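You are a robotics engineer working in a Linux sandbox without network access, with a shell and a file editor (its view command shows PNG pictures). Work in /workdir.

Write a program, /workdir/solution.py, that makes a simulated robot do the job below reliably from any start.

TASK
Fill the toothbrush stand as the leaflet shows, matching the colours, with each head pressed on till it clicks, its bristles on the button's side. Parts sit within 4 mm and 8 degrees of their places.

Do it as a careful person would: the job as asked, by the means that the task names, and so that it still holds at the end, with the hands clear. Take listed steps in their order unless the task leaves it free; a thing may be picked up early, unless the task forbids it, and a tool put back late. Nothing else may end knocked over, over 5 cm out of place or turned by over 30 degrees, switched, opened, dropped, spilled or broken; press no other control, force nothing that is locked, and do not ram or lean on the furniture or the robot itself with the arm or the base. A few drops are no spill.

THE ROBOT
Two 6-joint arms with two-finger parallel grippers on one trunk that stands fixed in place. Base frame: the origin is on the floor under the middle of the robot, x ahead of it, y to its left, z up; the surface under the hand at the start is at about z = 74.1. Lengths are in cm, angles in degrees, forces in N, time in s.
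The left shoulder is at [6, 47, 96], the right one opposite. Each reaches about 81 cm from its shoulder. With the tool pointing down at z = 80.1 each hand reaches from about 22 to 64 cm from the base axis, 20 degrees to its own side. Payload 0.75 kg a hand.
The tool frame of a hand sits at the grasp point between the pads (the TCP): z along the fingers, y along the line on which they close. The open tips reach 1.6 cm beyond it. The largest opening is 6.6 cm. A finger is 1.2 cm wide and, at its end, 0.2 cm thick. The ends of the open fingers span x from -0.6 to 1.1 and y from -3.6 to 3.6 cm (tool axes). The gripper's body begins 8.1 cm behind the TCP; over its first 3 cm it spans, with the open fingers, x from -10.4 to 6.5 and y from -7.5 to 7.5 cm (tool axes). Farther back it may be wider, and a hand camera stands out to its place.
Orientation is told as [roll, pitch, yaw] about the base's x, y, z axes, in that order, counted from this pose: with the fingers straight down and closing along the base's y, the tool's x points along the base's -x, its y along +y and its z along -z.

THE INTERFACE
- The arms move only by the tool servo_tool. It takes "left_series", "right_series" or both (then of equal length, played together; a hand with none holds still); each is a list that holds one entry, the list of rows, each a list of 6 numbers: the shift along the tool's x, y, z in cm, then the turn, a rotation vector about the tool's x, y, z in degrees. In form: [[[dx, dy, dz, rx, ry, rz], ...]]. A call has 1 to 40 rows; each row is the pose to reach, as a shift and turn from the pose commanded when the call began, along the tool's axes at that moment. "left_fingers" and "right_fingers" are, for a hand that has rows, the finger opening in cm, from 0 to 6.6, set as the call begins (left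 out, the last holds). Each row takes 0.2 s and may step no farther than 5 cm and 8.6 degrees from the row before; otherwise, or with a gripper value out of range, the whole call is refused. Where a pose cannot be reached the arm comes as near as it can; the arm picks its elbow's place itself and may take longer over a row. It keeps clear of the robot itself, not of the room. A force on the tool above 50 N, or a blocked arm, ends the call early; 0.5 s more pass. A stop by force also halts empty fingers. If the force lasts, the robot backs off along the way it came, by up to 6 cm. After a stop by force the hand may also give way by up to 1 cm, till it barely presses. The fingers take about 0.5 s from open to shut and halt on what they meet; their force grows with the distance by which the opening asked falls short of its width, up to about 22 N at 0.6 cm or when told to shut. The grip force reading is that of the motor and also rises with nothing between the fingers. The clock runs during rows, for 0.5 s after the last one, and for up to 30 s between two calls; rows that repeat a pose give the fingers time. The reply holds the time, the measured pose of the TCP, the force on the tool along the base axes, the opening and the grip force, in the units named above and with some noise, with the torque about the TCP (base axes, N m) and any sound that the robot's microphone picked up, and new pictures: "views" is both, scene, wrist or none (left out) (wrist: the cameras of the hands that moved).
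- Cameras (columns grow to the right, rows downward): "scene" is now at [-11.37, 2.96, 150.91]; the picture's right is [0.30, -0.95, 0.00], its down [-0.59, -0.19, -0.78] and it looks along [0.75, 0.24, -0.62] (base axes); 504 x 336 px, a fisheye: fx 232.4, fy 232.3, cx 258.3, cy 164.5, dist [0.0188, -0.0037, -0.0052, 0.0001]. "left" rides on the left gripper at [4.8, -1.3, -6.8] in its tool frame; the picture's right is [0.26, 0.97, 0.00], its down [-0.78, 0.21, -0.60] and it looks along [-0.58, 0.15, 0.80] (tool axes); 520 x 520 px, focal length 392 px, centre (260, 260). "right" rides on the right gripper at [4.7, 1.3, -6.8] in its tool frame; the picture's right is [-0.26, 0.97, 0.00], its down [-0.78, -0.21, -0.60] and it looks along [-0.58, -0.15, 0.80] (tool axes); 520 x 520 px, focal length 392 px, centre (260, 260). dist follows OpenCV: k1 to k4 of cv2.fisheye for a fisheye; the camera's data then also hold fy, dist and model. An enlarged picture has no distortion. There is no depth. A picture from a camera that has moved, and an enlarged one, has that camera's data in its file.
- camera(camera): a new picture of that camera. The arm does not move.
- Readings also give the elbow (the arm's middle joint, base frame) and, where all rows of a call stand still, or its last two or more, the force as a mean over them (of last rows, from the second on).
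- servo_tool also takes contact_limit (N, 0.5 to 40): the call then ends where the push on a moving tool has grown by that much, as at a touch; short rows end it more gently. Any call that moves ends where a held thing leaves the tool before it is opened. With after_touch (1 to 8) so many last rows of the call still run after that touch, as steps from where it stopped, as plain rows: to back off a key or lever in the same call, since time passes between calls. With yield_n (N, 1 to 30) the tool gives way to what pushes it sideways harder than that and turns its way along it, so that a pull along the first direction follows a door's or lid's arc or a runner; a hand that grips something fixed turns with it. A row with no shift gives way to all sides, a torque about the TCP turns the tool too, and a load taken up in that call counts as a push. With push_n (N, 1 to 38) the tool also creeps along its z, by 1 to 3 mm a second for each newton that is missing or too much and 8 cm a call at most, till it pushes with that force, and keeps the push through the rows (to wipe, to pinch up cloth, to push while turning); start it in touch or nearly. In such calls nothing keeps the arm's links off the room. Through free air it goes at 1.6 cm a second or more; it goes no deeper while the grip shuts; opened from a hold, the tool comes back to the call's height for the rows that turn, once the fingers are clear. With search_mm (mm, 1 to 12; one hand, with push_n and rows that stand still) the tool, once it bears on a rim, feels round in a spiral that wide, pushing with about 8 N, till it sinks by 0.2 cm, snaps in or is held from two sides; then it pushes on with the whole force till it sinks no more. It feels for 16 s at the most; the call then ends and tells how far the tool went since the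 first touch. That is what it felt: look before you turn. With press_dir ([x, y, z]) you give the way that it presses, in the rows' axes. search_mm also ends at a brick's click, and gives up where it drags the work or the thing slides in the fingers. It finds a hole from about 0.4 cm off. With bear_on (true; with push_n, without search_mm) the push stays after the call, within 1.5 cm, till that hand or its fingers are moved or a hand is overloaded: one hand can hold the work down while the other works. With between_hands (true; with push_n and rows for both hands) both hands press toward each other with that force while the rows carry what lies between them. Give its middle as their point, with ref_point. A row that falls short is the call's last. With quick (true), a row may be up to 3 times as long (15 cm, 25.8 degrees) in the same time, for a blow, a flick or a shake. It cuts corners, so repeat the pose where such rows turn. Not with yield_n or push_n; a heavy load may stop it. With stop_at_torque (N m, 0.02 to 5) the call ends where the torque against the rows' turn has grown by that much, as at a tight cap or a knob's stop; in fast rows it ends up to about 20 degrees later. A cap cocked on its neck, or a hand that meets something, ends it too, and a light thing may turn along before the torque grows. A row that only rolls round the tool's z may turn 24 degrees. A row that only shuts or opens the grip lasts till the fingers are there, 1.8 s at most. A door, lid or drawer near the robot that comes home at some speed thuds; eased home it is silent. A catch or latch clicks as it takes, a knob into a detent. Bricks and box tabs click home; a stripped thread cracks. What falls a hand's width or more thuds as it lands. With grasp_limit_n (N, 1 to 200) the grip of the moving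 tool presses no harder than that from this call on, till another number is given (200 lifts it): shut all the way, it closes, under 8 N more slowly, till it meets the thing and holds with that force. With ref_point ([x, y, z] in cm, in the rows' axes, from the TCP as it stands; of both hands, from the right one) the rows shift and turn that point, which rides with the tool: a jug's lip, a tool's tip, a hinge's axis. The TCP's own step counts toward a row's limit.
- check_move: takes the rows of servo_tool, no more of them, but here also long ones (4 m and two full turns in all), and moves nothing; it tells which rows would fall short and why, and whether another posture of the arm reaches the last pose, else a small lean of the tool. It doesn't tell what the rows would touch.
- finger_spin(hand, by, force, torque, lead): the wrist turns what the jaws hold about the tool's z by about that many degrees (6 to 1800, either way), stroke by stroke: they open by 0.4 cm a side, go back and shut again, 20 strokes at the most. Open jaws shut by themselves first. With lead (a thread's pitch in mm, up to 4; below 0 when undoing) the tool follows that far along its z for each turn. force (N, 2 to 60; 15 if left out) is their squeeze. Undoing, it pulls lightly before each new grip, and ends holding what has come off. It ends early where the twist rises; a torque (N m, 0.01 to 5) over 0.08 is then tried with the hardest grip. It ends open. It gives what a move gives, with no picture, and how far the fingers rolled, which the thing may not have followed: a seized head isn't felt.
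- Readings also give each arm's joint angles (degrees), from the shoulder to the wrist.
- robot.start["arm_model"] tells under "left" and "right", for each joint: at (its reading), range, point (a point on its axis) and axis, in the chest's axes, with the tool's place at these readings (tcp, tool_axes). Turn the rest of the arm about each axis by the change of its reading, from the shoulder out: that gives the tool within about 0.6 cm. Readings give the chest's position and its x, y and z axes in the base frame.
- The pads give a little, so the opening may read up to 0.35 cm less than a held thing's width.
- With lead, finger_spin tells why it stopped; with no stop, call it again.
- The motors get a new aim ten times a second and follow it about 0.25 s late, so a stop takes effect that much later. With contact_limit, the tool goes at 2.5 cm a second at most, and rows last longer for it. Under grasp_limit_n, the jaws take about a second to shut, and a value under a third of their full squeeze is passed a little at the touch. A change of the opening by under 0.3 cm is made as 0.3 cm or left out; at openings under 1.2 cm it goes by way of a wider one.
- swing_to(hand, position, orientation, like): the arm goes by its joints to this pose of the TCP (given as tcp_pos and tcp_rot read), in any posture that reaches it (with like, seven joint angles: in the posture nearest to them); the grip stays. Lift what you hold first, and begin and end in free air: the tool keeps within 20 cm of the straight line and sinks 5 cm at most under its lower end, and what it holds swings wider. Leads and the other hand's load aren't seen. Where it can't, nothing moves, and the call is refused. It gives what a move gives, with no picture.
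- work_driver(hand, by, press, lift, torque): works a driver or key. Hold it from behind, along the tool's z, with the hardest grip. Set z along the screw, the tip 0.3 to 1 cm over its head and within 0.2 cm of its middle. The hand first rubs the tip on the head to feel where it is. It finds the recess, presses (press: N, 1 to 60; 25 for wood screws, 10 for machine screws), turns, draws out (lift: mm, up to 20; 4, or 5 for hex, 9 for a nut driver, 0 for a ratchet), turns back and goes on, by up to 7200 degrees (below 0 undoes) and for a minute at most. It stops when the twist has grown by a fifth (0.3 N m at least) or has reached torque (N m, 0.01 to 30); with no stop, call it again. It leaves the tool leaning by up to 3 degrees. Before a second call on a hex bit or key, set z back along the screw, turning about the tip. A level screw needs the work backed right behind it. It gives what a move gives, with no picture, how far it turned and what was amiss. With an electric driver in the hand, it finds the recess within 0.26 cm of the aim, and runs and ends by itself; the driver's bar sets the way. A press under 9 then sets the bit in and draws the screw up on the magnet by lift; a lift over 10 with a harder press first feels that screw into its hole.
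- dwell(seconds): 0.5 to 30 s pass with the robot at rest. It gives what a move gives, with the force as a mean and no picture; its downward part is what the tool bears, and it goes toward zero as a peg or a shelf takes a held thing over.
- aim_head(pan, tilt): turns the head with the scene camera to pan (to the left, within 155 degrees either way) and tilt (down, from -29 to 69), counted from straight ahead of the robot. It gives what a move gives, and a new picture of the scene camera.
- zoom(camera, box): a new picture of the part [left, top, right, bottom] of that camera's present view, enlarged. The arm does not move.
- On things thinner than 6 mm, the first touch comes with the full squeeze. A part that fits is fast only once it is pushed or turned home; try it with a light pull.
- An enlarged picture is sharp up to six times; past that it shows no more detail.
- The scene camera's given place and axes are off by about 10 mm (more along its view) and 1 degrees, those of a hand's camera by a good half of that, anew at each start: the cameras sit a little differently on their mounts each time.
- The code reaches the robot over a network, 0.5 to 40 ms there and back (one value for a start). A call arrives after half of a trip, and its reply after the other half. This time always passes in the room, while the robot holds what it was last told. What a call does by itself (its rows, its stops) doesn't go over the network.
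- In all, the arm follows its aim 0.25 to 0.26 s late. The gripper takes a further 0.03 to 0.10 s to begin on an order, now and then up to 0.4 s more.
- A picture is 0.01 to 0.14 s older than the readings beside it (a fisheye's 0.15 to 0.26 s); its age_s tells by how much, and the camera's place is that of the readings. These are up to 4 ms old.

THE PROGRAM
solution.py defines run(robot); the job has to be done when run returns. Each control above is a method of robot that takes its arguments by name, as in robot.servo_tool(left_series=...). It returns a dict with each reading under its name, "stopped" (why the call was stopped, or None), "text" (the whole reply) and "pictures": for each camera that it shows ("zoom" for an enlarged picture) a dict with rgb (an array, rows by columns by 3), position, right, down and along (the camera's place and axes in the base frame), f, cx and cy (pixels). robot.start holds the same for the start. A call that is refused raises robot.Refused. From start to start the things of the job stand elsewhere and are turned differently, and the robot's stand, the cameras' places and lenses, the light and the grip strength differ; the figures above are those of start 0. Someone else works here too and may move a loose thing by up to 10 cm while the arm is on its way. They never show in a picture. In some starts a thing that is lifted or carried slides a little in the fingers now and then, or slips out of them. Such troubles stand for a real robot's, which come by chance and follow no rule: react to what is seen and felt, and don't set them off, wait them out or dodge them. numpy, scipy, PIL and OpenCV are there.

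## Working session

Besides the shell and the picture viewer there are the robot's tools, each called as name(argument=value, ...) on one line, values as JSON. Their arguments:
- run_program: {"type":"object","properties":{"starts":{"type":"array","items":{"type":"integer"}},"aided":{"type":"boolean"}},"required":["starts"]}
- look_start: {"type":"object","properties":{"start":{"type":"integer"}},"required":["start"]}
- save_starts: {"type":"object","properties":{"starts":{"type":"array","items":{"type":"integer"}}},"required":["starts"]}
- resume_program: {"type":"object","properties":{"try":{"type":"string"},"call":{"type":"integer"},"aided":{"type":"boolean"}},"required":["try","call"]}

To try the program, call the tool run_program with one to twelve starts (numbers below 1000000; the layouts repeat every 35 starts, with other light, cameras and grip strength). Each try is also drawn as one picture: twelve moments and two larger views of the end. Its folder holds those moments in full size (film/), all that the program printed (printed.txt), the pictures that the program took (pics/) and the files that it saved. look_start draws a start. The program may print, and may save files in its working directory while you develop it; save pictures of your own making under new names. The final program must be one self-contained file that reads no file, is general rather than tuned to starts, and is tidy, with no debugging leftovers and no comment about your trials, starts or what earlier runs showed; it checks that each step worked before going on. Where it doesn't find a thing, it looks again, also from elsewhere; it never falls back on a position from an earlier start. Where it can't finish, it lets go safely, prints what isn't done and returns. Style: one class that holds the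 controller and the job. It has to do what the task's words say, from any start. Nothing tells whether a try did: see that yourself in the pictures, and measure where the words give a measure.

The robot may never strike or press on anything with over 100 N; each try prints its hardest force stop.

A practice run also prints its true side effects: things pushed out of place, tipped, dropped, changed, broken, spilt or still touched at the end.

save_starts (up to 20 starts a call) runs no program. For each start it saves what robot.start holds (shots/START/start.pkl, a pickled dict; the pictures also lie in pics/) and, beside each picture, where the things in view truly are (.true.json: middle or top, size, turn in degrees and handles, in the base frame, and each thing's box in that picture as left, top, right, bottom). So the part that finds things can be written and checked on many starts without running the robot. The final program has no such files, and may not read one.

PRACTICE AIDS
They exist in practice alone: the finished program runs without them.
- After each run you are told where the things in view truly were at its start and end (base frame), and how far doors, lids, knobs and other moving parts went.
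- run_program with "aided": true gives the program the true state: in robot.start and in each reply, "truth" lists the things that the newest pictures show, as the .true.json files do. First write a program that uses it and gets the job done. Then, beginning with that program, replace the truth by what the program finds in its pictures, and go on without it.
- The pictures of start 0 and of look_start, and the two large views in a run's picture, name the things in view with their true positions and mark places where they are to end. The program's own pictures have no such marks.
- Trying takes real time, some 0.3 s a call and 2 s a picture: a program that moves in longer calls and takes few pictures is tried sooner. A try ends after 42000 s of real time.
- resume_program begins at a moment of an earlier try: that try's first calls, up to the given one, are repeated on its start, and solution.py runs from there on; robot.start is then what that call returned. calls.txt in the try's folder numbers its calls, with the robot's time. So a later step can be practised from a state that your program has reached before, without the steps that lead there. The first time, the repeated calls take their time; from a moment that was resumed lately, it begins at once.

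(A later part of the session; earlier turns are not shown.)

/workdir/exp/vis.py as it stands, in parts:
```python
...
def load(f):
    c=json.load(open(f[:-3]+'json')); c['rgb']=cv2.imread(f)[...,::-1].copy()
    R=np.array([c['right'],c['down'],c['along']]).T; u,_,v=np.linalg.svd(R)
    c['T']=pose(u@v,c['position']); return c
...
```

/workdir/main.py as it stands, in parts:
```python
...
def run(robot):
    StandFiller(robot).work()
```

run_program(starts=[700,702,706,709,712,717,721,724,725,728,731,734])

```text
start 700: the program ran to its end; ended at 1813 s after 1156 calls; force stops 0; side effects: bb nut0 tipped; bb nut1 tipped; picture: runs/046_start700/film.png
truly, at the start (base frame, cm): blue toothbrush handle middle [44.9, -21.7, 82.4], turned -96.0 degrees; brush head cover middle [35.4, 33.7, 79.8], turned 146.0 degrees; pink toothbrush handle middle [48.6, 16.0, 82.4], turned -96.0 degrees; pink marker ring middle [34.8, -16.2, 75.4], turned 46.0 degrees; brush head cover middle [55.3, -22.9, 78.9], turned -6.0 degrees; green toothbrush handle middle [45.4, -16.6, 82.4], turned -96.0 degrees; brush head cover middle [59.1, 22.6, 78.9], turned -144.0 degrees; yellow toothbrush handle middle [49.2, 21.1, 82.4], turned -96.0 degrees; brush head cover middle [24.4, -13.4, 78.9], turned -162.0 degrees; mint toothpaste tube middle [33.8, 39.2, 80.5], turned -11.0 degrees; dental floss dispenser middle [27.4, -33.7, 77.4], turned 51.0 degrees; sand timer middle [59.4, 36.9, 78.1], turned 92.0 degrees; tooth mug middle [40.2, -37.6, 78.3], turned -32.0 degrees; new brush head middle [34.9, 17.4, 78.4], turned -96.0 degrees; new brush head middle [35.5, 22.5, 78.4], turned -96.0 degrees; new brush head middle [31.7, -15.2, 78.4], turned -96.0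 degrees
truly, at the end (base frame, cm): blue toothbrush handle middle [41.7, 9.9, 82.9], turned -95.0 degrees; blue marker ring middle [41.7, 9.9, 88.0], turned 66.0 degrees; brush head cover middle [39.7, -9.3, 91.0], turned -88.0 degrees; pink toothbrush handle middle [41.1, 3.5, 82.9], turned -95.0 degrees; pink marker ring middle [41.1, 3.5, 88.0], turned -65.0 degrees; brush head cover middle [40.5, -2.9, 91.0], turned 41.0 degrees; green toothbrush handle middle [40.5, -3.0, 82.9], turned -96.0 degrees; green marker ring middle [40.5, -3.0, 88.0], turned 107.0 degrees; brush head cover middle [41.8, 9.9, 91.0], turned -178.0 degrees; yellow toothbrush handle middle [39.7, -9.3, 82.9], turned -95.0 degrees; yellow marker ring middle [39.7, -9.2, 88.0], turned -80.0 degrees; brush head cover middle [41.1, 3.4, 91.0], turned -80.0 degrees; mint toothpaste tube middle [47.6, 9.3, 81.9], turned 84.0 degrees; dental floss dispenser middle [46.9, 2.9, 77.9], turned 165.0 degrees; sand timer middle [46.3, -3.6, 79.5], turned 53.0 degrees; tooth mug middle [45.6, -10.0, 79.2], turned -86.0 degrees
The stand is filled.

start 702: the program ran to its end; ended at 2006 s after 1302 calls; force stops 0; side effects: none; picture: runs/046_start702/film.png
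truly, at the start (base frame, cm): blue toothbrush handle middle [54.7, -28.5, 82.2], turned -82.0 degrees; blue marker ring middle [36.3, -1.4, 75.0], turned 151.0 degrees; brush head cover middle [58.8, -7.1, 78.7], turned 98.0 degrees; pink toothbrush handle middle [49.6, 9.5, 82.2], turned -82.0 degrees; pink marker ring middle [41.8, -21.2, 75.0], turned 90.0 degrees; brush head cover middle [33.7, -33.1, 78.7], turned -3.0 degrees; green toothbrush handle middle [54.0, -23.3, 82.2], turned -82.0 degrees; green marker ring middle [47.3, -24.0, 75.0], turned 87.0 degrees; brush head cover middle [31.4, -14.0, 78.7], turned -24.0 degrees; yellow toothbrush handle middle [48.9, 14.7, 82.2], turned -82.0 degrees; yellow marker ring middle [37.7, -16.8, 75.0], turned -14.0 degrees; brush head cover middle [32.1, -21.9, 78.7], turned 163.0 degrees; mint toothpaste tube middle [50.1, 28.2, 81.2], turned -47.0 degrees; dental floss dispenser middle [66.2, -30.6, 76.2], turned 114.0 degrees; sand timer middle [56.9, 4.2, 77.8], turned -174.0 degrees; tooth mug middle [36.3, -41.3, 77.6], turned -113.0 degrees
truly, at the end (base frame, cm): blue toothbrush handle middle [44.1, 2.2, 82.8], turned -82.0 degrees; blue marker ring middle [44.1, 2.2, 88.0], turned 165.0 degrees; brush head cover middle [44.0, 2.2, 91.1], turned 35.0 degrees; pink toothbrush handle middle [45.1, -4.4, 82.8], turned -82.0 degrees; pink marker ring middle [45.1, -4.4, 88.0], turned 159.0 degrees; brush head cover middle [45.9, -11.1, 91.1], turned 35.0 degrees; green toothbrush handle middle [45.9, -11.0, 82.8], turned -82.0 degrees; brush head cover middle [46.8, -17.6, 91.1], turned -22.0 degrees; yellow toothbrush handle middle [46.8, -17.6, 82.8], turned -84.0 degrees; yellow marker ring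 middle [46.8, -17.6, 88.0], turned -159.0 degrees; brush head cover middle [45.0, -4.5, 91.1], turned 129.0 degrees; mint toothpaste tube middle [50.1, 3.0, 81.7], turned 95.0 degrees; dental floss dispenser middle [51.1, -3.6, 77.5], turned 81.0 degrees; sand timer middle [52.1, -10.3, 79.2], turned 117.0 degrees; tooth mug middle [52.9, -16.8, 79.0], turned 177.0 degrees; new brush head middle [45.0, -4.4, 92.1], turned -80.0 degrees
Trying again: the blue handle is turned another way.
Trying again: the blue handle is turned another way.
The stand is filled.

start 706: the program ran to its end; ended at 1873 s after 1218 calls; force stops 0; side effects: none; picture: runs/046_start706/film.png
truly, at the start (base frame, cm): blue toothbrush handle middle [57.2, -12.3, 82.0], turned -79.0 degrees; blue marker ring middle [35.1, 12.5, 75.4], turned 50.0 degrees; brush head cover middle [59.2, 36.3, 78.7], turned -89.0 degrees; pink toothbrush handle middle [49.2, 27.3, 82.0], turned -79.0 degrees; pink marker ring middle [48.8, -7.1, 75.4], turned -37.0 degrees; brush head cover middle [74.0, -15.5, 78.7], turned -73.0 degrees; green toothbrush handle middle [56.1, -7.0, 82.0], turned -79.0 degrees; green marker ring middle [39.5, 25.5, 75.4], turned 178.0 degrees; brush head cover middle [48.3, 44.1, 79.5], turned -152.0 degrees; yellow toothbrush handle middle [48.2, 32.6, 82.0], turned -79.0 degrees; yellow marker ring middle [38.7, 7.7, 75.4], turned -114.0 degrees; brush head cover middle [34.4, -6.2, 78.7], turned -72.0 degrees; mint toothpaste tube middle [42.4, 39.2, 81.1], turned 105.0 degrees; dental floss dispenser middle [38.1, -23.4, 75.8], turned -81.0 degrees; sand timer middle [29.7, 8.9, 77.9], turned 69.0 degrees; tooth mug middle [50.3, -22.7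, 78.5], turned 103.0 degrees
truly, at the end (base frame, cm): blue toothbrush handle middle [44.8, 17.9, 82.5], turned -77.0 degrees; blue marker ring middle [44.8, 17.9, 87.3], turned 63.0 degrees; brush head cover middle [47.2, 5.9, 90.2], turned -134.0 degrees; pink toothbrush handle middle [46.0, 11.9, 82.5], turned -78.0 degrees; pink marker ring middle [46.0, 11.9, 87.3], turned -116.0 degrees; brush head cover middle [48.4, 0.0, 90.2], turned -45.0 degrees; green toothbrush handle middle [47.2, 6.0, 82.5], turned -79.0 degrees; brush head cover middle [44.9, 18.0, 90.2], turned 179.0 degrees; yellow toothbrush handle middle [48.4, 0.0, 82.5], turned -78.0 degrees; brush head cover middle [46.0, 11.9, 90.2], turned -68.0 degrees; mint toothpaste tube middle [50.3, 19.1, 81.5], turned 103.0 degrees; dental floss dispenser middle [51.5, 13.1, 77.7], turned -132.0 degrees; sand timer middle [52.8, 7.0, 79.2], turned 76.0 degrees; tooth mug middle [53.9, 1.0, 79.0], turned 99.0 degrees; new brush head middle [45.9, 11.9, 91.1], turned -78.0 degrees; new brush head middle [44.7, 17.9, 91.1], turned -77.0 degrees
Trying again: the mug is not where it was.
The stand is filled.

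start 709: the program ran to its end; ended at 1767 s after 1181 calls; force stops 0; side effects: none; picture: runs/046_start709/film.png
truly, at the start (base frame, cm): blue toothbrush handle middle [58.3, -12.9, 81.6], turned -76.0 degrees; blue marker ring middle [34.8, 14.3, 74.8], turned 131.0 degrees; brush head cover middle [57.1, 18.9, 78.2], turned 90.0 degrees; pink toothbrush handle middle [48.6, 24.6, 81.6], turned -76.0 degrees; pink marker ring middle [42.3, 24.0, 74.8], turned 77.0 degrees; brush head cover middle [36.2, -18.4, 78.2], turned -38.0 degrees; green toothbrush handle middle [57.0, -7.8, 81.6], turned -76.0 degrees; green marker ring middle [41.6, -8.4, 74.8], turned -99.0 degrees; brush head cover middle [33.3, 32.8, 79.0], turned 134.0 degrees; yellow toothbrush handle middle [47.3, 29.7, 81.6], turned -76.0 degrees; brush head cover middle [31.1, 1.7, 74.8], turned -75.0 degrees; mint toothpaste tube middle [53.6, 41.9, 79.7], turned 95.0 degrees; dental floss dispenser middle [40.5, -29.4, 75.8], turned 5.0 degrees; sand timer middle [24.1, 29.9, 77.4], turned -45.0 degrees; tooth mug middle [60.4, -26.6, 78.0], turned -118.0 degrees; new brush head middle [34.6, 21.0, 77.7], turned -76.0 degrees
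truly, at the end (base frame, cm): blue toothbrush handle middle [44.3, 15.9, 82.1], turned -76.0 degrees; blue marker ring middle [44.3, 15.9, 87.0], turned 108.0 degrees; brush head cover middle [47.5, 3.8, 89.9], turned 116.0 degrees; pink toothbrush handle middle [45.9, 9.7, 82.1], turned -75.0 degrees; brush head cover middle [45.9, 9.7, 89.9], turned -46.0 degrees; green toothbrush handle middle [47.4, 3.8, 82.1], turned -75.0 degrees; brush head cover middle [44.3, 15.9, 89.9], turned 121.0 degrees; yellow toothbrush handle middle [49.0, -2.3, 82.1], turned -77.0 degrees; yellow marker ring middle [49.1, -2.4, 87.0], turned 174.0 degrees; brush head cover middle [49.0, -2.3, 89.9], turned -102.0 degrees; mint toothpaste tube middle [49.8, 17.4, 81.1], turned 108.0 degrees; dental floss dispenser middle [51.4, 11.2, 77.2], turned 138.0 degrees; sand timer middle [53.0, 5.1, 78.7], turned 30.0 degrees; tooth mug middle [54.6, -0.9, 78.5], turned -109.0 degrees; new brush head middle [44.2, 15.9, 90.8], turned -75.0 degrees; new brush head middle [48.9, -2.4, 90.8], turned -75.0 degrees
The stand is filled.

start 712: the program ran to its end; ended at 1792 s after 1206 calls; force stops 0; side effects: none; picture: runs/046_start712/film.png
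truly, at the start (base frame, cm): blue toothbrush handle middle [51.4, -24.7, 83.1], turned -89.0 degrees; blue marker ring middle [34.3, -0.1, 75.8], turned 101.0 degrees; brush head cover middle [28.9, 13.8, 79.5], turned -4.0 degrees; pink toothbrush handle middle [50.9, 14.4, 83.1], turned -89.0 degrees; pink marker ring middle [37.3, -6.0, 75.8], turned -89.0 degrees; brush head cover middle [63.7, -29.5, 79.5], turned 115.0 degrees; green toothbrush handle middle [51.3, -19.4, 83.1], turned -89.0 degrees; green marker ring middle [37.9, 5.5, 75.8], turned -62.0 degrees; brush head cover middle [36.4, 33.2, 80.4], turned 117.0 degrees; yellow toothbrush handle middle [50.8, 19.7, 83.1], turned -89.0 degrees; yellow marker ring middle [38.7, -11.5, 75.8], turned -99.0 degrees; brush head cover middle [36.5, -38.6, 80.4], turned -174.0 degrees; mint toothpaste tube middle [57.7, 15.2, 81.2], turned -161.0 degrees; dental floss dispenser middle [28.9, -0.8, 77.0], turned 109.0 degrees; sand timer middle [64.8, 23.2, 78.7], turned 22.0 degrees; tooth mug middle [58.5, -21.9, 78.4], turned -30.0 degrees
truly, at the end (base frame, cm): blue toothbrush handle middle [44.5, 7.4, 83.6], turned -91.0 degrees; blue marker ring middle [44.6, 7.4, 88.9], turned 112.0 degrees; brush head cover middle [44.5, 0.8, 92.0], turned -29.0 degrees; pink toothbrush handle middle [44.6, 0.9, 83.6], turned -89.0 degrees; pink marker ring middle [44.7, 0.8, 88.9], turned -102.0 degrees; brush head cover middle [44.7, -5.9, 92.0], turned 159.0 degrees; green toothbrush handle middle [44.7, -5.8, 83.6], turned -91.0 degrees; green marker ring middle [44.7, -5.8, 88.9], turned -46.0 degrees; brush head cover middle [44.6, 7.5, 92.0], turned 97.0 degrees; yellow toothbrush handle middle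 [44.7, -12.5, 83.6], turned -89.0 degrees; yellow marker ring middle [44.8, -12.5, 88.9], turned -85.0 degrees; brush head cover middle [44.7, -12.6, 92.0], turned -138.0 degrees; mint toothpaste tube middle [50.6, 7.5, 82.6], turned -89.0 degrees; dental floss dispenser middle [50.7, 0.9, 78.4], turned 130.0 degrees; sand timer middle [50.7, -5.7, 80.1], turned 5.0 degrees; tooth mug middle [50.8, -12.5, 79.8], turned -96.0 degrees
The stand is filled.

start 717: the program ran to its end; ended at 1892 s after 1188 calls; force stops 0; side effects: none; picture: runs/046_start717/film.png
truly, at the start (base frame, cm): blue toothbrush handle middle [50.6, -30.8, 82.3], turned -96.0 degrees; blue marker ring middle [50.0, 11.1, 74.9], turned -122.0 degrees; brush head cover middle [32.0, 22.0, 75.0], turned 80.0 degrees; pink toothbrush handle middle [54.4, 8.6, 82.3], turned -96.0 degrees; pink marker ring middle [43.6, -23.6, 74.9], turned 39.0 degrees; brush head cover middle [35.2, -34.1, 79.5], turned 132.0 degrees; green toothbrush handle middle [51.1, -25.4, 82.3], turned -96.0 degrees; green marker ring middle [37.8, 6.4, 74.9], turned 39.0 degrees; brush head cover middle [28.7, -8.5, 75.0], turned 91.0 degrees; yellow toothbrush handle middle [54.9, 14.0, 82.3], turned -96.0 degrees; yellow marker ring middle [38.9, -11.2, 74.9], turned -89.0 degrees; brush head cover middle [32.1, -39.3, 79.5], turned 143.0 degrees; mint toothpaste tube middle [56.4, 26.9, 81.2], turned 27.0 degrees; dental floss dispenser middle [30.1, -12.9, 76.1], turned -146.0 degrees; sand timer middle [30.3, 17.2, 75.0], turned -98.0 degrees; tooth mug middle [66.1, -41.0, 77.5], turned -154.0 degrees
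truly, at the end (base frame, cm): blue toothbrush handle middle [47.1, 2.4, 82.8], turned -96.0 degrees; blue marker ring middle [47.2, 2.4, 88.1], turned -72.0 degrees; brush head cover middle [47.2, 2.5, 91.3], turned 94.0 degrees; pink toothbrush handle middle [46.5, -4.3, 82.8], turned -94.0 degrees; pink marker ring middle [46.5, -4.3, 88.1], turned -57.0 degrees; brush head cover middle [46.4, -4.3, 91.3], turned 132.0 degrees; green toothbrush handle middle [45.9, -11.1, 82.8], turned -97.0 degrees; green marker ring middle [46.0, -11.1, 88.1], turned 17.0 degrees; brush head cover middle [45.3, -17.7, 91.3], turned -39.0 degrees; yellow toothbrush handle middle [45.2, -17.8, 82.8], turned -96.0 degrees; yellow marker ring middle [45.2, -17.8, 88.1], turned -22.0 degrees; brush head cover middle [45.9, -11.0, 91.3], turned 174.0 degrees; mint toothpaste tube middle [53.4, 1.7, 81.7], turned 85.0 degrees; dental floss dispenser middle [52.7, -4.9, 77.5], turned 169.0 degrees; sand timer middle [52.1, -11.8, 79.2], turned 8.0 degrees; tooth mug middle [51.4, -18.5, 78.9], turned 166.0 degrees
The stand is filled.

start 721: the program ran to its end; ended at 1964 s after 1219 calls; force stops 0; side effects: none; picture: runs/046_start721/film.png
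truly, at the start (base frame, cm): blue toothbrush handle middle [59.5, -27.5, 82.9], turned -87.0 degrees; brush head cover middle [46.9, 26.0, 80.3], turned -53.0 degrees; pink toothbrush handle middle [57.7, 12.6, 82.9], turned -87.0 degrees; pink marker ring middle [42.1, -10.6, 75.8], turned 55.0 degrees; brush head cover middle [69.8, -32.6, 75.9], turned 95.0 degrees; green toothbrush handle middle [59.3, -22.1, 82.9], turned -87.0 degrees; green marker ring middle [44.4, 7.8, 75.8], turned -167.0 degrees; brush head cover middle [52.7, 22.5, 80.3], turned -79.0 degrees; yellow toothbrush handle middle [57.4, 18.1, 82.9], turned -87.0 degrees; yellow marker ring middle [42.6, 2.6, 75.8], turned -145.0 degrees; brush head cover middle [37.6, -26.2, 79.4], turned 7.0 degrees; mint toothpaste tube middle [58.9, 23.5, 81.9], turned 158.0 degrees; dental floss dispenser middle [38.0, -34.6, 76.3], turned 98.0 degrees; sand timer middle [34.6, 25.7, 76.0], turned 90.0 degrees; tooth mug middle [59.4, -41.4, 79.2], turned 53.0 degrees; new brush head middle [43.6, 12.0, 78.8], turned -87.0 degrees
truly, at the end (base frame, cm): blue toothbrush handle middle [51.7, 4.8, 83.4], turned -88.0 degrees; blue marker ring middle [51.7, 4.8, 88.5], turned -151.0 degrees; brush head cover middle [52.0, -1.7, 91.5], turned 53.0 degrees; pink toothbrush handle middle [52.0, -1.7, 83.4], turned -88.0 degrees; pink marker ring middle [52.0, -1.6, 88.5], turned 70.0 degrees; brush head cover middle [52.5, -14.8, 91.5], turned 99.0 degrees; green toothbrush handle middle [52.3, -8.2, 83.4], turned -88.0 degrees; brush head cover middle [51.8, 4.8, 91.5], turned 163.0 degrees; yellow toothbrush handle middle [52.6, -14.7, 83.4], turned -87.0 degrees; yellow marker ring middle [52.6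, -14.7, 88.5], turned -127.0 degrees; brush head cover middle [52.3, -8.1, 91.5], turned -66.0 degrees; mint toothpaste tube middle [57.7, 4.9, 82.4], turned -86.0 degrees; dental floss dispenser middle [58.0, -1.4, 78.3], turned -9.0 degrees; sand timer middle [58.1, -8.0, 80.0], turned -78.0 degrees; tooth mug middle [58.5, -14.4, 79.7], turned 31.0 degrees; new brush head middle [51.9, -1.7, 92.5], turned -88.0 degrees
The stand is filled.

start 724: the program ran to its end; ended at 1829 s after 1227 calls; force stops 0; side effects: none; picture: runs/046_start724/film.png
truly, at the start (base frame, cm): blue toothbrush handle middle [46.0, -30.1, 82.5], turned -100.0 degrees; blue marker ring middle [43.3, 9.0, 75.4], turned 99.0 degrees; brush head cover middle [59.1, 5.8, 79.0], turned -47.0 degrees; pink toothbrush handle middle [52.7, 8.5, 82.5], turned -100.0 degrees; pink marker ring middle [36.4, -11.9, 75.4], turned -99.0 degrees; brush head cover middle [53.4, -33.2, 79.0], turned 78.0 degrees; green toothbrush handle middle [46.9, -24.8, 82.5], turned -100.0 degrees; green marker ring middle [47.8, 10.7, 75.4], turned 161.0 degrees; brush head cover middle [31.4, 19.3, 79.0], turned 119.0 degrees; yellow toothbrush handle middle [53.6, 13.8, 82.5], turned -100.0 degrees; yellow marker ring middle [37.6, 2.5, 75.4], turned 32.0 degrees; brush head cover middle [35.9, -31.6, 79.9], turned 78.0 degrees; mint toothpaste tube middle [54.9, 18.7, 81.5], turned 141.0 degrees; dental floss dispenser middle [24.4, -30.1, 75.9], turned -103.0 degrees; sand timer middle [72.4, 21.6, 78.2], turned 75.0 degrees; tooth mug middle [41.3, -42.4, 78.8], turned -5.0 degrees
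truly, at the end (base frame, cm): blue toothbrush handle middle [45.2, 2.5, 83.0], turned -97.0 degrees; blue marker ring middle [45.1, 2.5, 88.2], turned -171.0 degrees; brush head cover middle [41.8, -16.5, 91.2], turned -62.0 degrees; pink toothbrush handle middle [44.1, -3.8, 83.0], turned -100.0 degrees; pink marker ring middle [44.0, -3.8, 88.2], turned -110.0 degrees; brush head cover middle [45.1, 2.6, 91.2], turned 158.0 degrees; green toothbrush handle middle [43.0, -10.2, 83.0], turned -102.0 degrees; green marker ring middle [43.0, -10.2, 88.2], turned -120.0 degrees; brush head cover middle [44.1, -3.8, 91.2], turned 40.0 degrees; yellow toothbrush handle middle [41.8, -16.6, 83.0], turned -101.0 degrees; yellow marker ring middle [41.8, -16.6, 88.2], turned 33.0 degrees; brush head cover middle [43.0, -10.2, 91.2], turned 113.0 degrees; mint toothpaste tube middle [51.0, 1.5, 82.0], turned -101.0 degrees; dental floss dispenser middle [50.0, -4.9, 77.9], turned 66.0 degrees; sand timer middle [48.9, -11.4, 79.6], turned 52.0 degrees; tooth mug middle [47.7, -17.7, 79.3], turned -101.0 degrees
The stand is filled.

start 725: the program ran to its end; ended at 2070 s after 1306 calls; force stops 0; side effects: none; picture: runs/046_start725/film.png
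truly, at the start (base frame, cm): blue toothbrush handle middle [45.9, -46.1, 82.0], turned -104.0 degrees; blue marker ring middle [39.9, -8.7, 75.4], turned 88.0 degrees; brush head cover middle [32.1, -5.4, 78.6], turned 107.0 degrees; pink toothbrush handle middle [55.1, -8.2, 82.0], turned -104.0 degrees; pink marker ring middle [37.7, -41.9, 75.4], turned 110.0 degrees; brush head cover middle [28.4, -30.5, 78.6], turned -138.0 degrees; green toothbrush handle middle [47.1, -40.9, 82.0], turned -104.0 degrees; green marker ring middle [40.6, -14.9, 75.4], turned 101.0 degrees; brush head cover middle [36.4, 3.1, 78.6], turned -179.0 degrees; yellow toothbrush handle middle [56.3, -3.1, 82.0], turned -104.0 degrees; brush head cover middle [29.8, -17.1, 78.6], turned 168.0 degrees; mint toothpaste tube middle [50.0, 10.2, 81.0], turned 78.0 degrees; dental floss dispenser middle [24.6, -43.8, 76.3], turned -42.0 degrees; sand timer middle [67.2, 6.5, 75.4], turned -103.0 degrees; tooth mug middle [53.7, -51.0, 77.6], turned -54.0 degrees; new brush head middle [41.7, -5.0, 78.2], turned -104.0 degrees
truly, at the end (base frame, cm): blue toothbrush handle middle [47.4, -14.1, 82.5], turned -103.0 degrees; blue marker ring middle [47.4, -14.1, 87.3], turned 24.0 degrees; brush head cover middle [44.6, -26.1, 90.1], turned 103.0 degrees; pink toothbrush handle middle [46.0, -20.1, 82.5], turned -104.0 degrees; pink marker ring middle [46.0, -20.0, 87.3], turned 158.0 degrees; brush head cover middle [46.0, -20.0, 90.1], turned -116.0 degrees; green toothbrush handle middle [44.5, -26.1, 82.5], turned -103.0 degrees; green marker ring middle [44.5, -26.1, 87.3], turned 162.0 degrees; brush head cover middle [43.1, -32.0, 90.1], turned 133.0 degrees; yellow toothbrush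 handle middle [43.1, -32.0, 82.5], turned -105.0 degrees; yellow marker ring middle [43.1, -31.9, 87.3], turned -75.0 degrees; brush head cover middle [47.4, -14.1, 90.1], turned -168.0 degrees; mint toothpaste tube middle [52.8, -15.6, 81.5], turned 76.0 degrees; dental floss dispenser middle [51.4, -21.5, 77.7], turned 19.0 degrees; sand timer middle [49.9, -27.4, 79.2], turned -47.0 degrees; tooth mug middle [48.5, -33.3, 79.0], turned -107.0 degrees
The stand is filled.

start 728: the program ran to its end; ended at 2183 s after 1416 calls; force stops 0; side effects: none; picture: runs/046_start728/film.png
truly, at the start (base frame, cm): blue toothbrush handle middle [57.8, -25.5, 82.7], turned -81.0 degrees; blue marker ring middle [38.0, -5.7, 75.8], turned -109.0 degrees; brush head cover middle [34.6, 28.3, 80.1], turned -109.0 degrees; pink toothbrush handle middle [52.0, 12.8, 82.7], turned -81.0 degrees; pink marker ring middle [42.4, -19.1, 75.8], turned 178.0 degrees; brush head cover middle [35.7, -24.5, 79.2], turned -128.0 degrees; green toothbrush handle middle [57.0, -20.3, 82.7], turned -81.0 degrees; green marker ring middle [36.8, 6.9, 75.8], turned -35.0 degrees; brush head cover middle [29.3, 13.2, 75.8], turned -80.0 degrees; yellow toothbrush handle middle [51.2, 18.0, 82.7], turned -81.0 degrees; yellow marker ring middle [50.0, -25.0, 75.8], turned 29.0 degrees; brush head cover middle [31.8, -8.7, 79.2], turned -56.0 degrees; mint toothpaste tube middle [41.8, 28.0, 81.7], turned -139.0 degrees; dental floss dispenser middle [42.2, -35.0, 77.7], turned 28.0 degrees; sand timer middle [48.9, 22.6, 79.3], turned 132.0 degrees; tooth mug middle [58.3, -39.1, 79.1], turned 17.0 degrees
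truly, at the end (base frame, cm): blue toothbrush handle middle [46.9, 4.8, 83.2], turned -82.0 degrees; blue marker ring middle [46.9, 4.7, 88.3], turned -74.0 degrees; brush head cover middle [46.9, 4.9, 91.3], turned -157.0 degrees; pink toothbrush handle middle [47.9, -1.5, 83.2], turned -81.0 degrees; pink marker ring middle [47.9, -1.5, 88.3], turned -97.0 degrees; brush head cover middle [47.9, -1.4, 91.3], turned 132.0 degrees; green toothbrush handle middle [48.8, -7.9, 83.2], turned -82.0 degrees; brush head cover middle [49.9, -14.2, 91.3], turned -40.0 degrees; yellow toothbrush handle middle [49.8, -14.2, 83.2], turned -83.0 degrees; yellow marker ring middle [49.8, -14.2, 88.3], turned -29.0 degrees; brush head cover middle [48.8, -7.9, 91.3], turned -75.0 degrees; mint toothpaste tube middle [52.7, 5.7, 82.2], turned -81.0 degrees; dental floss dispenser middle [53.7, -0.5, 78.2], turned 8.0 degrees; sand timer middle [54.6, -6.9, 79.8], turned -150.0 degrees; tooth mug middle [55.7, -13.4, 79.6], turned -13.0 degrees; new brush head middle [47.8, -1.5, 92.2], turned -81.0 degrees
Trying again: the tube does not sit right.
Trying again: the tube has slid in the fingers.
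The stand is filled.

start 731: the program ran to its end; ended at 2031 s after 1293 calls; force stops 0; side effects: none; picture: runs/046_start731/film.png
truly, at the start (base frame, cm): blue toothbrush handle middle [56.2, -24.7, 82.2], turned -80.0 degrees; blue marker ring middle [33.6, 1.5, 75.2], turned 74.0 degrees; brush head cover middle [56.5, 14.1, 78.7], turned -142.0 degrees; pink toothbrush handle middle [49.4, 14.5, 82.2], turned -80.0 degrees; pink marker ring middle [33.5, -2.8, 74.8], turned 102.0 degrees; brush head cover middle [29.9, -10.8, 75.3], turned 104.0 degrees; green toothbrush handle middle [55.3, -19.4, 82.2], turned -80.0 degrees; green marker ring middle [40.6, -9.4, 75.2], turned -66.0 degrees; brush head cover middle [29.2, 28.1, 79.6], turned -137.0 degrees; yellow toothbrush handle middle [48.4, 19.8, 82.2], turned -80.0 degrees; yellow marker ring middle [36.8, 6.1, 75.2], turned -149.0 degrees; brush head cover middle [34.4, -24.1, 78.7], turned -128.0 degrees; mint toothpaste tube middle [60.0, 29.8, 75.2], turned 103.0 degrees; dental floss dispenser middle [32.3, -16.3, 75.8], turned -84.0 degrees; sand timer middle [26.5, 20.3, 77.9], turned -19.0 degrees; tooth mug middle [47.9, -26.5, 78.5], turned -106.0 degrees
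truly, at the end (base frame, cm): blue toothbrush handle middle [44.4, 5.9, 82.7], turned -79.0 degrees; blue marker ring middle [44.4, 5.9, 87.7], turned 77.0 degrees; brush head cover middle [46.5, -6.6, 90.7], turned -149.0 degrees; pink toothbrush handle middle [45.4, -0.3, 82.7], turned -80.0 degrees; pink marker ring middle [45.4, -0.3, 87.7], turned -177.0 degrees; brush head cover middle [47.8, -12.9, 90.7], turned 62.0 degrees; green toothbrush handle middle [46.6, -6.6, 82.7], turned -80.0 degrees; green marker ring middle [46.6, -6.6, 87.7], turned -38.0 degrees; brush head cover middle [44.4, 5.9, 90.7], turned -110.0 degrees; yellow toothbrush handle middle [47.7, -12.9, 82.7], turned -80.0 degrees; yellow marker ring middle [47.6, -12.9, 87.7], turned -154.0 degrees; brush head cover middle [45.3, -0.3, 90.7], turned -113.0 degrees; mint toothpaste tube middle [50.2, 6.9, 81.7], turned 100.0 degrees; dental floss dispenser middle [51.3, 0.7, 77.7], turned 128.0 degrees; sand timer middle [52.3, -5.7, 79.3], turned -54.0 degrees; tooth mug middle [53.4, -12.0, 79.0], turned -165.0 degrees
Trying again: the mug is not where it was.
The stand is filled.

start 734: the program ran to its end; ended at 1933 s after 1291 calls; force stops 0; side effects: none; picture: runs/046_start734/film.png
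truly, at the start (base frame, cm): blue toothbrush handle middle [52.3, -12.8, 83.2], turned -81.0 degrees; brush head cover middle [25.1, 19.8, 79.8], turned -130.0 degrees; pink toothbrush handle middle [46.2, 25.7, 83.2], turned -81.0 degrees; pink marker ring middle [45.0, -8.8, 76.2], turned -121.0 degrees; brush head cover middle [60.7, -10.8, 79.8], turned -121.0 degrees; green toothbrush handle middle [51.5, -7.6, 83.2], turned -81.0 degrees; green marker ring middle [33.7, 16.4, 76.2], turned -81.0 degrees; brush head cover middle [35.6, 43.3, 80.6], turned 107.0 degrees; yellow toothbrush handle middle [45.3, 31.0, 83.2], turned -81.0 degrees; yellow marker ring middle [37.3, -4.5, 76.2], turned 92.0 degrees; brush head cover middle [26.1, 6.6, 76.3], turned -88.0 degrees; mint toothpaste tube middle [55.5, 45.2, 76.2], turned -76.0 degrees; dental floss dispenser middle [33.4, -22.2, 77.3], turned -60.0 degrees; sand timer middle [30.5, 36.6, 79.8], turned 127.0 degrees; tooth mug middle [57.9, -26.1, 79.5], turned -26.0 degrees; new brush head middle [32.2, 23.5, 79.2], turned -81.0 degrees
truly, at the end (base frame, cm): blue toothbrush handle middle [41.0, 17.6, 83.7], turned -81.0 degrees; blue marker ring middle [41.0, 17.6, 88.9], turned 103.0 degrees; brush head cover middle [42.1, 11.2, 91.9], turned -150.0 degrees; pink toothbrush handle middle [42.1, 11.2, 83.7], turned -82.0 degrees; pink marker ring middle [42.1, 11.2, 88.9], turned 158.0 degrees; brush head cover middle [43.1, 5.0, 91.9], turned -116.0 degrees; green toothbrush handle middle [43.1, 4.9, 83.7], turned -80.0 degrees; green marker ring middle [43.1, 4.9, 88.9], turned -103.0 degrees; brush head cover middle [40.9, 17.7, 91.9], turned 81.0 degrees; yellow toothbrush handle middle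 [44.1, -1.6, 83.7], turned -79.0 degrees; yellow marker ring middle [44.1, -1.7, 88.9], turned 57.0 degrees; brush head cover middle [44.2, -1.6, 91.9], turned 89.0 degrees; mint toothpaste tube middle [46.9, 18.5, 82.7], turned -77.0 degrees; dental floss dispenser middle [47.9, 12.2, 78.6], turned -38.0 degrees; sand timer middle [49.1, 5.7, 80.3], turned 92.0 degrees; tooth mug middle [49.9, -0.7, 80.0], turned -60.0 degrees
The stand is filled.
```

```bash
cd /workdir; ls runs/046_start700 runs/046_start700/film; ls runs/046_start700/pics | wc -l; python3 tools/endsheet.py 46; grep -rh "side effects" runs/*/printed.txt | head
```

```text
runs/046_start700:
calls.txt
film
film.png
pics
printed.txt
solution.py

runs/046_start700/film:
00_0s.png
01_40s.png
02_98s.png
03_154s.png
04_286s.png
05_411s.png
06_656s.png
07_908s.png
08_1124s.png
09_1315s.png
10_1622s.png
11_1813s.png
1326Traceback (most recent call last):
  File "/workdir/tools/endsheet.py", line 13, in <module>
    ims+=[ims[0]*0]*(-len(ims)%4); cv2.imwrite('/tmp/a.png',np.vstack([np.hstack(ims[i:i+4]) for i in range(0,len(ims),4)]))
          ~~~^^^
IndexError: list index out of range
```

View /workdir/runs/046_start700/film.png

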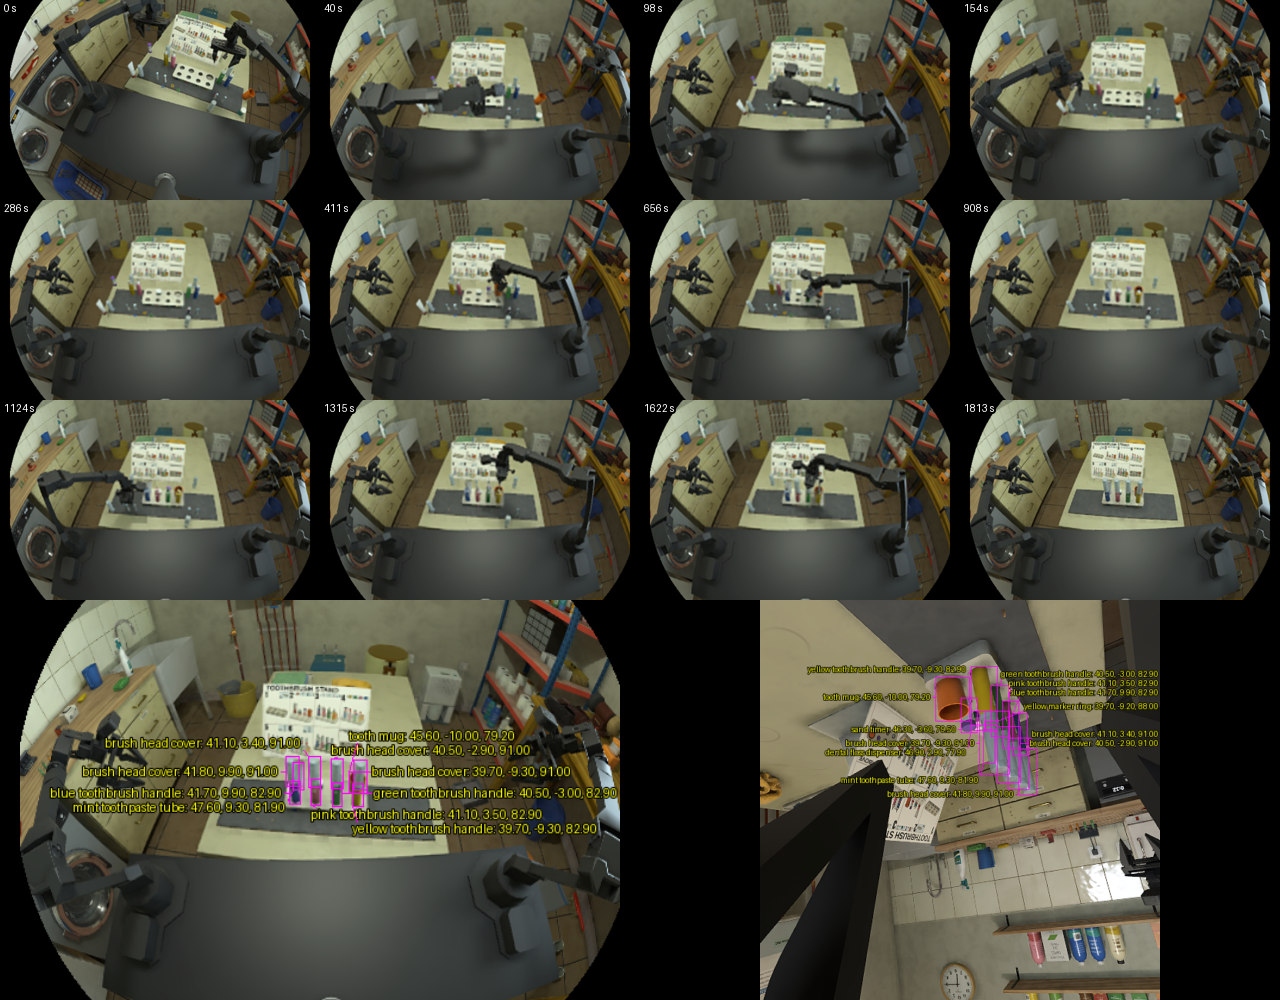

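```bash
cd /workdir; cat tools/endsheet.py; ls runs/046_start700/pics/*.png | sort -t/ -k4 -n | sed 's/.*\///' | tr '\n' ' ' | cut -c1-900; echo; ls runs/046_start700/pics/*.png | sort -t/ -k4 -n | sed 's/.*\///' | tail -14 | tr '\n' ' '; grep -o -i "nut[a-z0-9 ]*" -r shots/*/pics/*.true.json shots/*/*.json start0 2>/dev/null | sort | uniq -c | head
```

```text
import sys,glob,os,json,cv2,numpy as np
ims=[]
for d in sorted(glob.glob('/workdir/runs/%s_start*'%sys.argv[1])):
    f=sorted(glob.glob(d+'/pics/*_zoom.png'),key=lambda s:int(os.path.basename(s).split('_')[0]))[-8:]
    T=np.zeros((880,1840,3),np.float32); W=np.zeros((880,1840),np.float32)+1e-3; J=[json.load(open(p[:-3]+'json')) for p in f]
    for p,j in zip(f,J):
        im=cv2.imread(p).astype(np.float32); k=1250/j['f']; M=np.array([[k,0,920-k*j['cx']],[0,k,500-k*j['cy']]])
        T+=cv2.warpAffine(im,M,(1840,880)); W+=cv2.warpAffine(np.ones(im.shape[:2],np.float32),M,(1840,880))
    P=(T/W[...,None]).clip(0,255).astype(np.uint8); h=cv2.cvtColor(P,cv2.COLOR_BGR2HSV)
    pink=((h[...,0]>155)|(h[...,0]<1))&(h[...,1]>70)&(h[...,2]>90); green=(abs(h[...,0].astype(int)-60)<18)&(h[...,1]>90)
    s=cv2.blur(pink.astype(np.float32),(31,61))*np.roll(cv2.blur(green.astype(np.float32),(31,61)),-90,1); y,x=np.unravel_index(s.argmax(),s.shape)
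    c=cv2.getRectSubPix(P,(470,330),(float(x+45),float(y-55))); cv2.putText(c,d[-3:],(4,18),0,.6,(0,0,255),2); ims.append(cv2.resize(c,(400,281),interpolation=cv2.INTER_AREA))
ims+=[ims[0]*0]*(-len(ims)%4); cv2.imwrite('/tmp/a.png',np.vstack([np.hstack(ims[i:i+4]) for i in range(0,len(ims),4)]))
000_left.png 000_right.png 000_scene.png 007_scene.png 009_zoom.png 010_zoom.png 011_zoom.png 012_zoom.png 013_zoom.png 014_zoom.png 015_zoom.png 016_zoom.png 017_zoom.png 020_left.png 022_left.png 025_left.png 027_left.png 030_left.png 032_left.png 035_left.png 037_left.png 040_left.png 043_left.png 046_left.png 051_right.png 053_right.png 056_right.png 058_right.png 061_right.png 064_right.png 066_right.png 069_right.png 071_right.png 074_right.png 076_right.png 079_left.png 080_right.png 083_left.png 085_left.png 088_left.png 092_right.png 094_right.png 098_right.png 104_zoom.png 105_zoom.png 106_zoom.png 108_zoom.png 109_zoom.png 110_zoom.png 116_zoom.png 117_zoom.png 118_zoom.png 121_zoom.png 122_zoom.png 123_zoom.png 127_zoom.png 128_zoom.png 129_zoom.png 137_zoom.png 138_zoom.png 139_zoom.png 144_zoom.png 145_zoom.png 146_zoom.png 147_zoom.png 148_zoom.png 149_zoom.png 150_zoom.pn

1203_zoom.png 1204_left.png 1205_right.png 1206_zoom.png 1207_zoom.png 1208_zoom.png 1209_zoom.png 1210_zoom.png 1211_zoom.png 1212_zoom.png 1213_zoom.png 1214_zoom.png 1215_left.png 1216_right.png # notes
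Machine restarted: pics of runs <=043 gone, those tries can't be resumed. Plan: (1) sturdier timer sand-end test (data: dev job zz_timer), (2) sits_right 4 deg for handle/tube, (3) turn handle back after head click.
```

look_start(start=700)

```text
time_s: 0.0
left_tcp_pos: [34.18, 24.09, 109.23]
left_tcp_rot: [0.6, 0.6, -0.1]
left_force: [-0.5, 0.9, -1.1]
left_wrist_torque: [-0.01, -0.01, -0.01]
left_width: 6.61
left_gripper_force: 0.1
left_joint angles: [39.1, 1.6, 0.0, 81.9, 0.0, 97.4, 39.0]
left_elbow: [11.3, 42.71, 125.8]
right_tcp_pos: [33.56, -10.78, 104.53]
right_tcp_rot: [-0.8, 0.6, 0.3]
right_force: [-0.9, 0.7, -0.6]
right_wrist_torque: [0.01, -0.02, -0.01]
right_width: 6.61
right_gripper_force: 0.1
right_joint angles: [52.7, 20.2, 0.0, 65.2, 0.0, 95.6, 52.4]
right_elbow: [15.7, -34.3, 122.08]
chest position: [-0.0, -0.01, 95.99]
chest axes: [[1.0, 0.0, 0.0], [0.0, 1.0, 0.0], [0.0, 0.0, 1.0]]
head pan, tilt: [18.5, 61.3]
pictures: runs/047_start700/pics/000_scene.png, runs/047_start700/pics/000_right.png, runs/047_start700/pics/000_left.png
```

```bash
cd /workdir; cat > tools/pano.py <<'E'
import sys,glob,os,json,cv2,numpy as np
def files(d): return sorted(glob.glob(d+'/pics/*_zoom.png'),key=lambda s:int(os.path.basename(s).split('_')[0]))
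def num(p): return int(os.path.basename(p).split('_')[0])
def groups(d):
    f=files(d); out=[]; run=[]
    for p in f:
        if run and num(p)!=num(run[-1])+1: out.append(run); run=[]
        run.append(p)
    out.append(run); return [r[-8:] for r in out if len(r)>=9 and all(cv2.imread(p).shape==cv2.imread(r[-1]).shape for p in r[-8:]) and len({tuple(json.load(open(p[:-3]+'json'))['position']) for p in r[-8:]})<=3]
def pano(f,k0=1250):
    T=np.zeros((880,1840,3),np.float32); W=np.zeros((880,1840),np.float32)+1e-3
    for p in f:
        j=json.load(open(p[:-3]+'json')); im=cv2.imread(p).astype(np.float32); k=k0/j['f']; M=np.array([[k,0,920-k*j['cx']],[0,k,500-k*j['cy']]])
        T+=cv2.warpAffine(im,M,(1840,880)); W+=cv2.warpAffine(np.ones(im.shape[:2],np.float32),M,(1840,880))
    return (T/W[...,None]).clip(0,255).astype(np.uint8)
if __name__=='__main__':
    g=groups(sys.argv[1]); print([num(x[0]) for x in g])
    cv2.imwrite('/tmp/a.png',np.vstack([pano(g[int(i)])[100:,100:1740] for i in sys.argv[2:]]))
E
python3 tools/pano.py runs/046_start700 0 -1
```

```text
[10, 145, 200, 261, 314, 363, 413, 465, 515, 567, 617, 667, 716, 776, 830, 883, 925, 978, 1032, 1084, 1139, 1196, 1207]
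```

View /tmp/a.png

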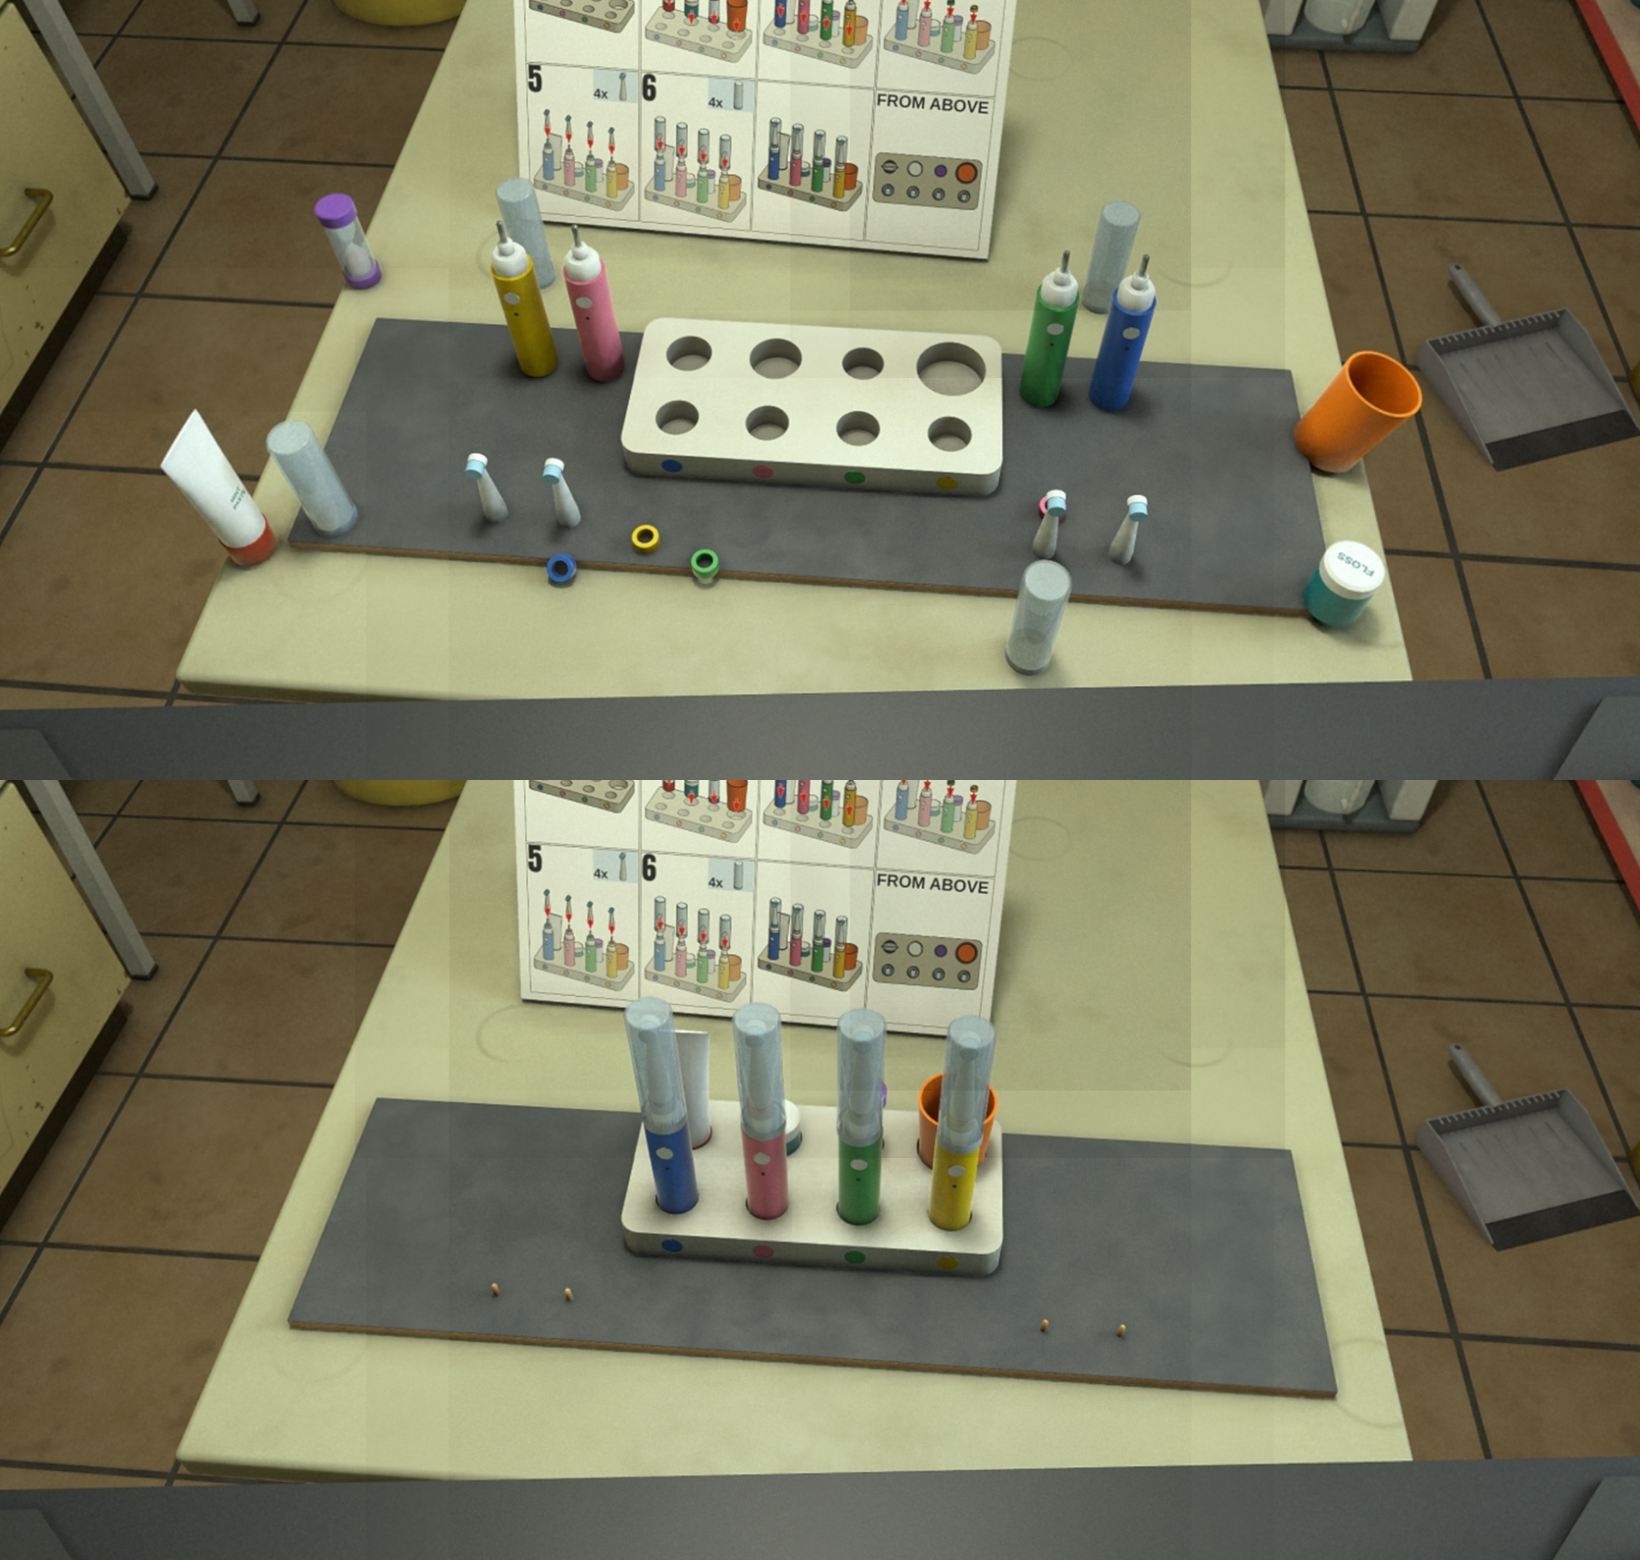

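```bash
cd /workdir; python3 - <<'E'
import cv2,numpy as np
d='runs/046_start700/pics/'
a=[cv2.imread(d+f+'.png') for f in ('079_left','080_right','1215_left','1216_right')]
s=cv2.imread('runs/047_start700/pics/000_scene.png'); print(s.shape)
s0=cv2.imread(d+'000_scene.png'); s1=cv2.imread(d+'007_scene.png')
top=np.hstack([a[0],a[1],cv2.resize(s0,(780,520),interpolation=cv2.INTER_CUBIC)]); bot=np.hstack([a[2],a[3],cv2.resize(s1,(780,520),interpolation=cv2.INTER_CUBIC)])
cv2.imwrite('/tmp/a.png',np.vstack([top,bot]))
E
ls runs/047_start700/pics; grep -il nut -r runs/*/printed.txt runs/*/calls.txt runs/*/dev.txt shots/*/pics/*.json runs/047_start700 2>/dev/null | head
```

```text
(336, 504, 3)
000_left.json
000_left.png
000_right.json
000_right.png
000_scene.json
000_scene.png
runs/047_start700/pics/000_right.png
```

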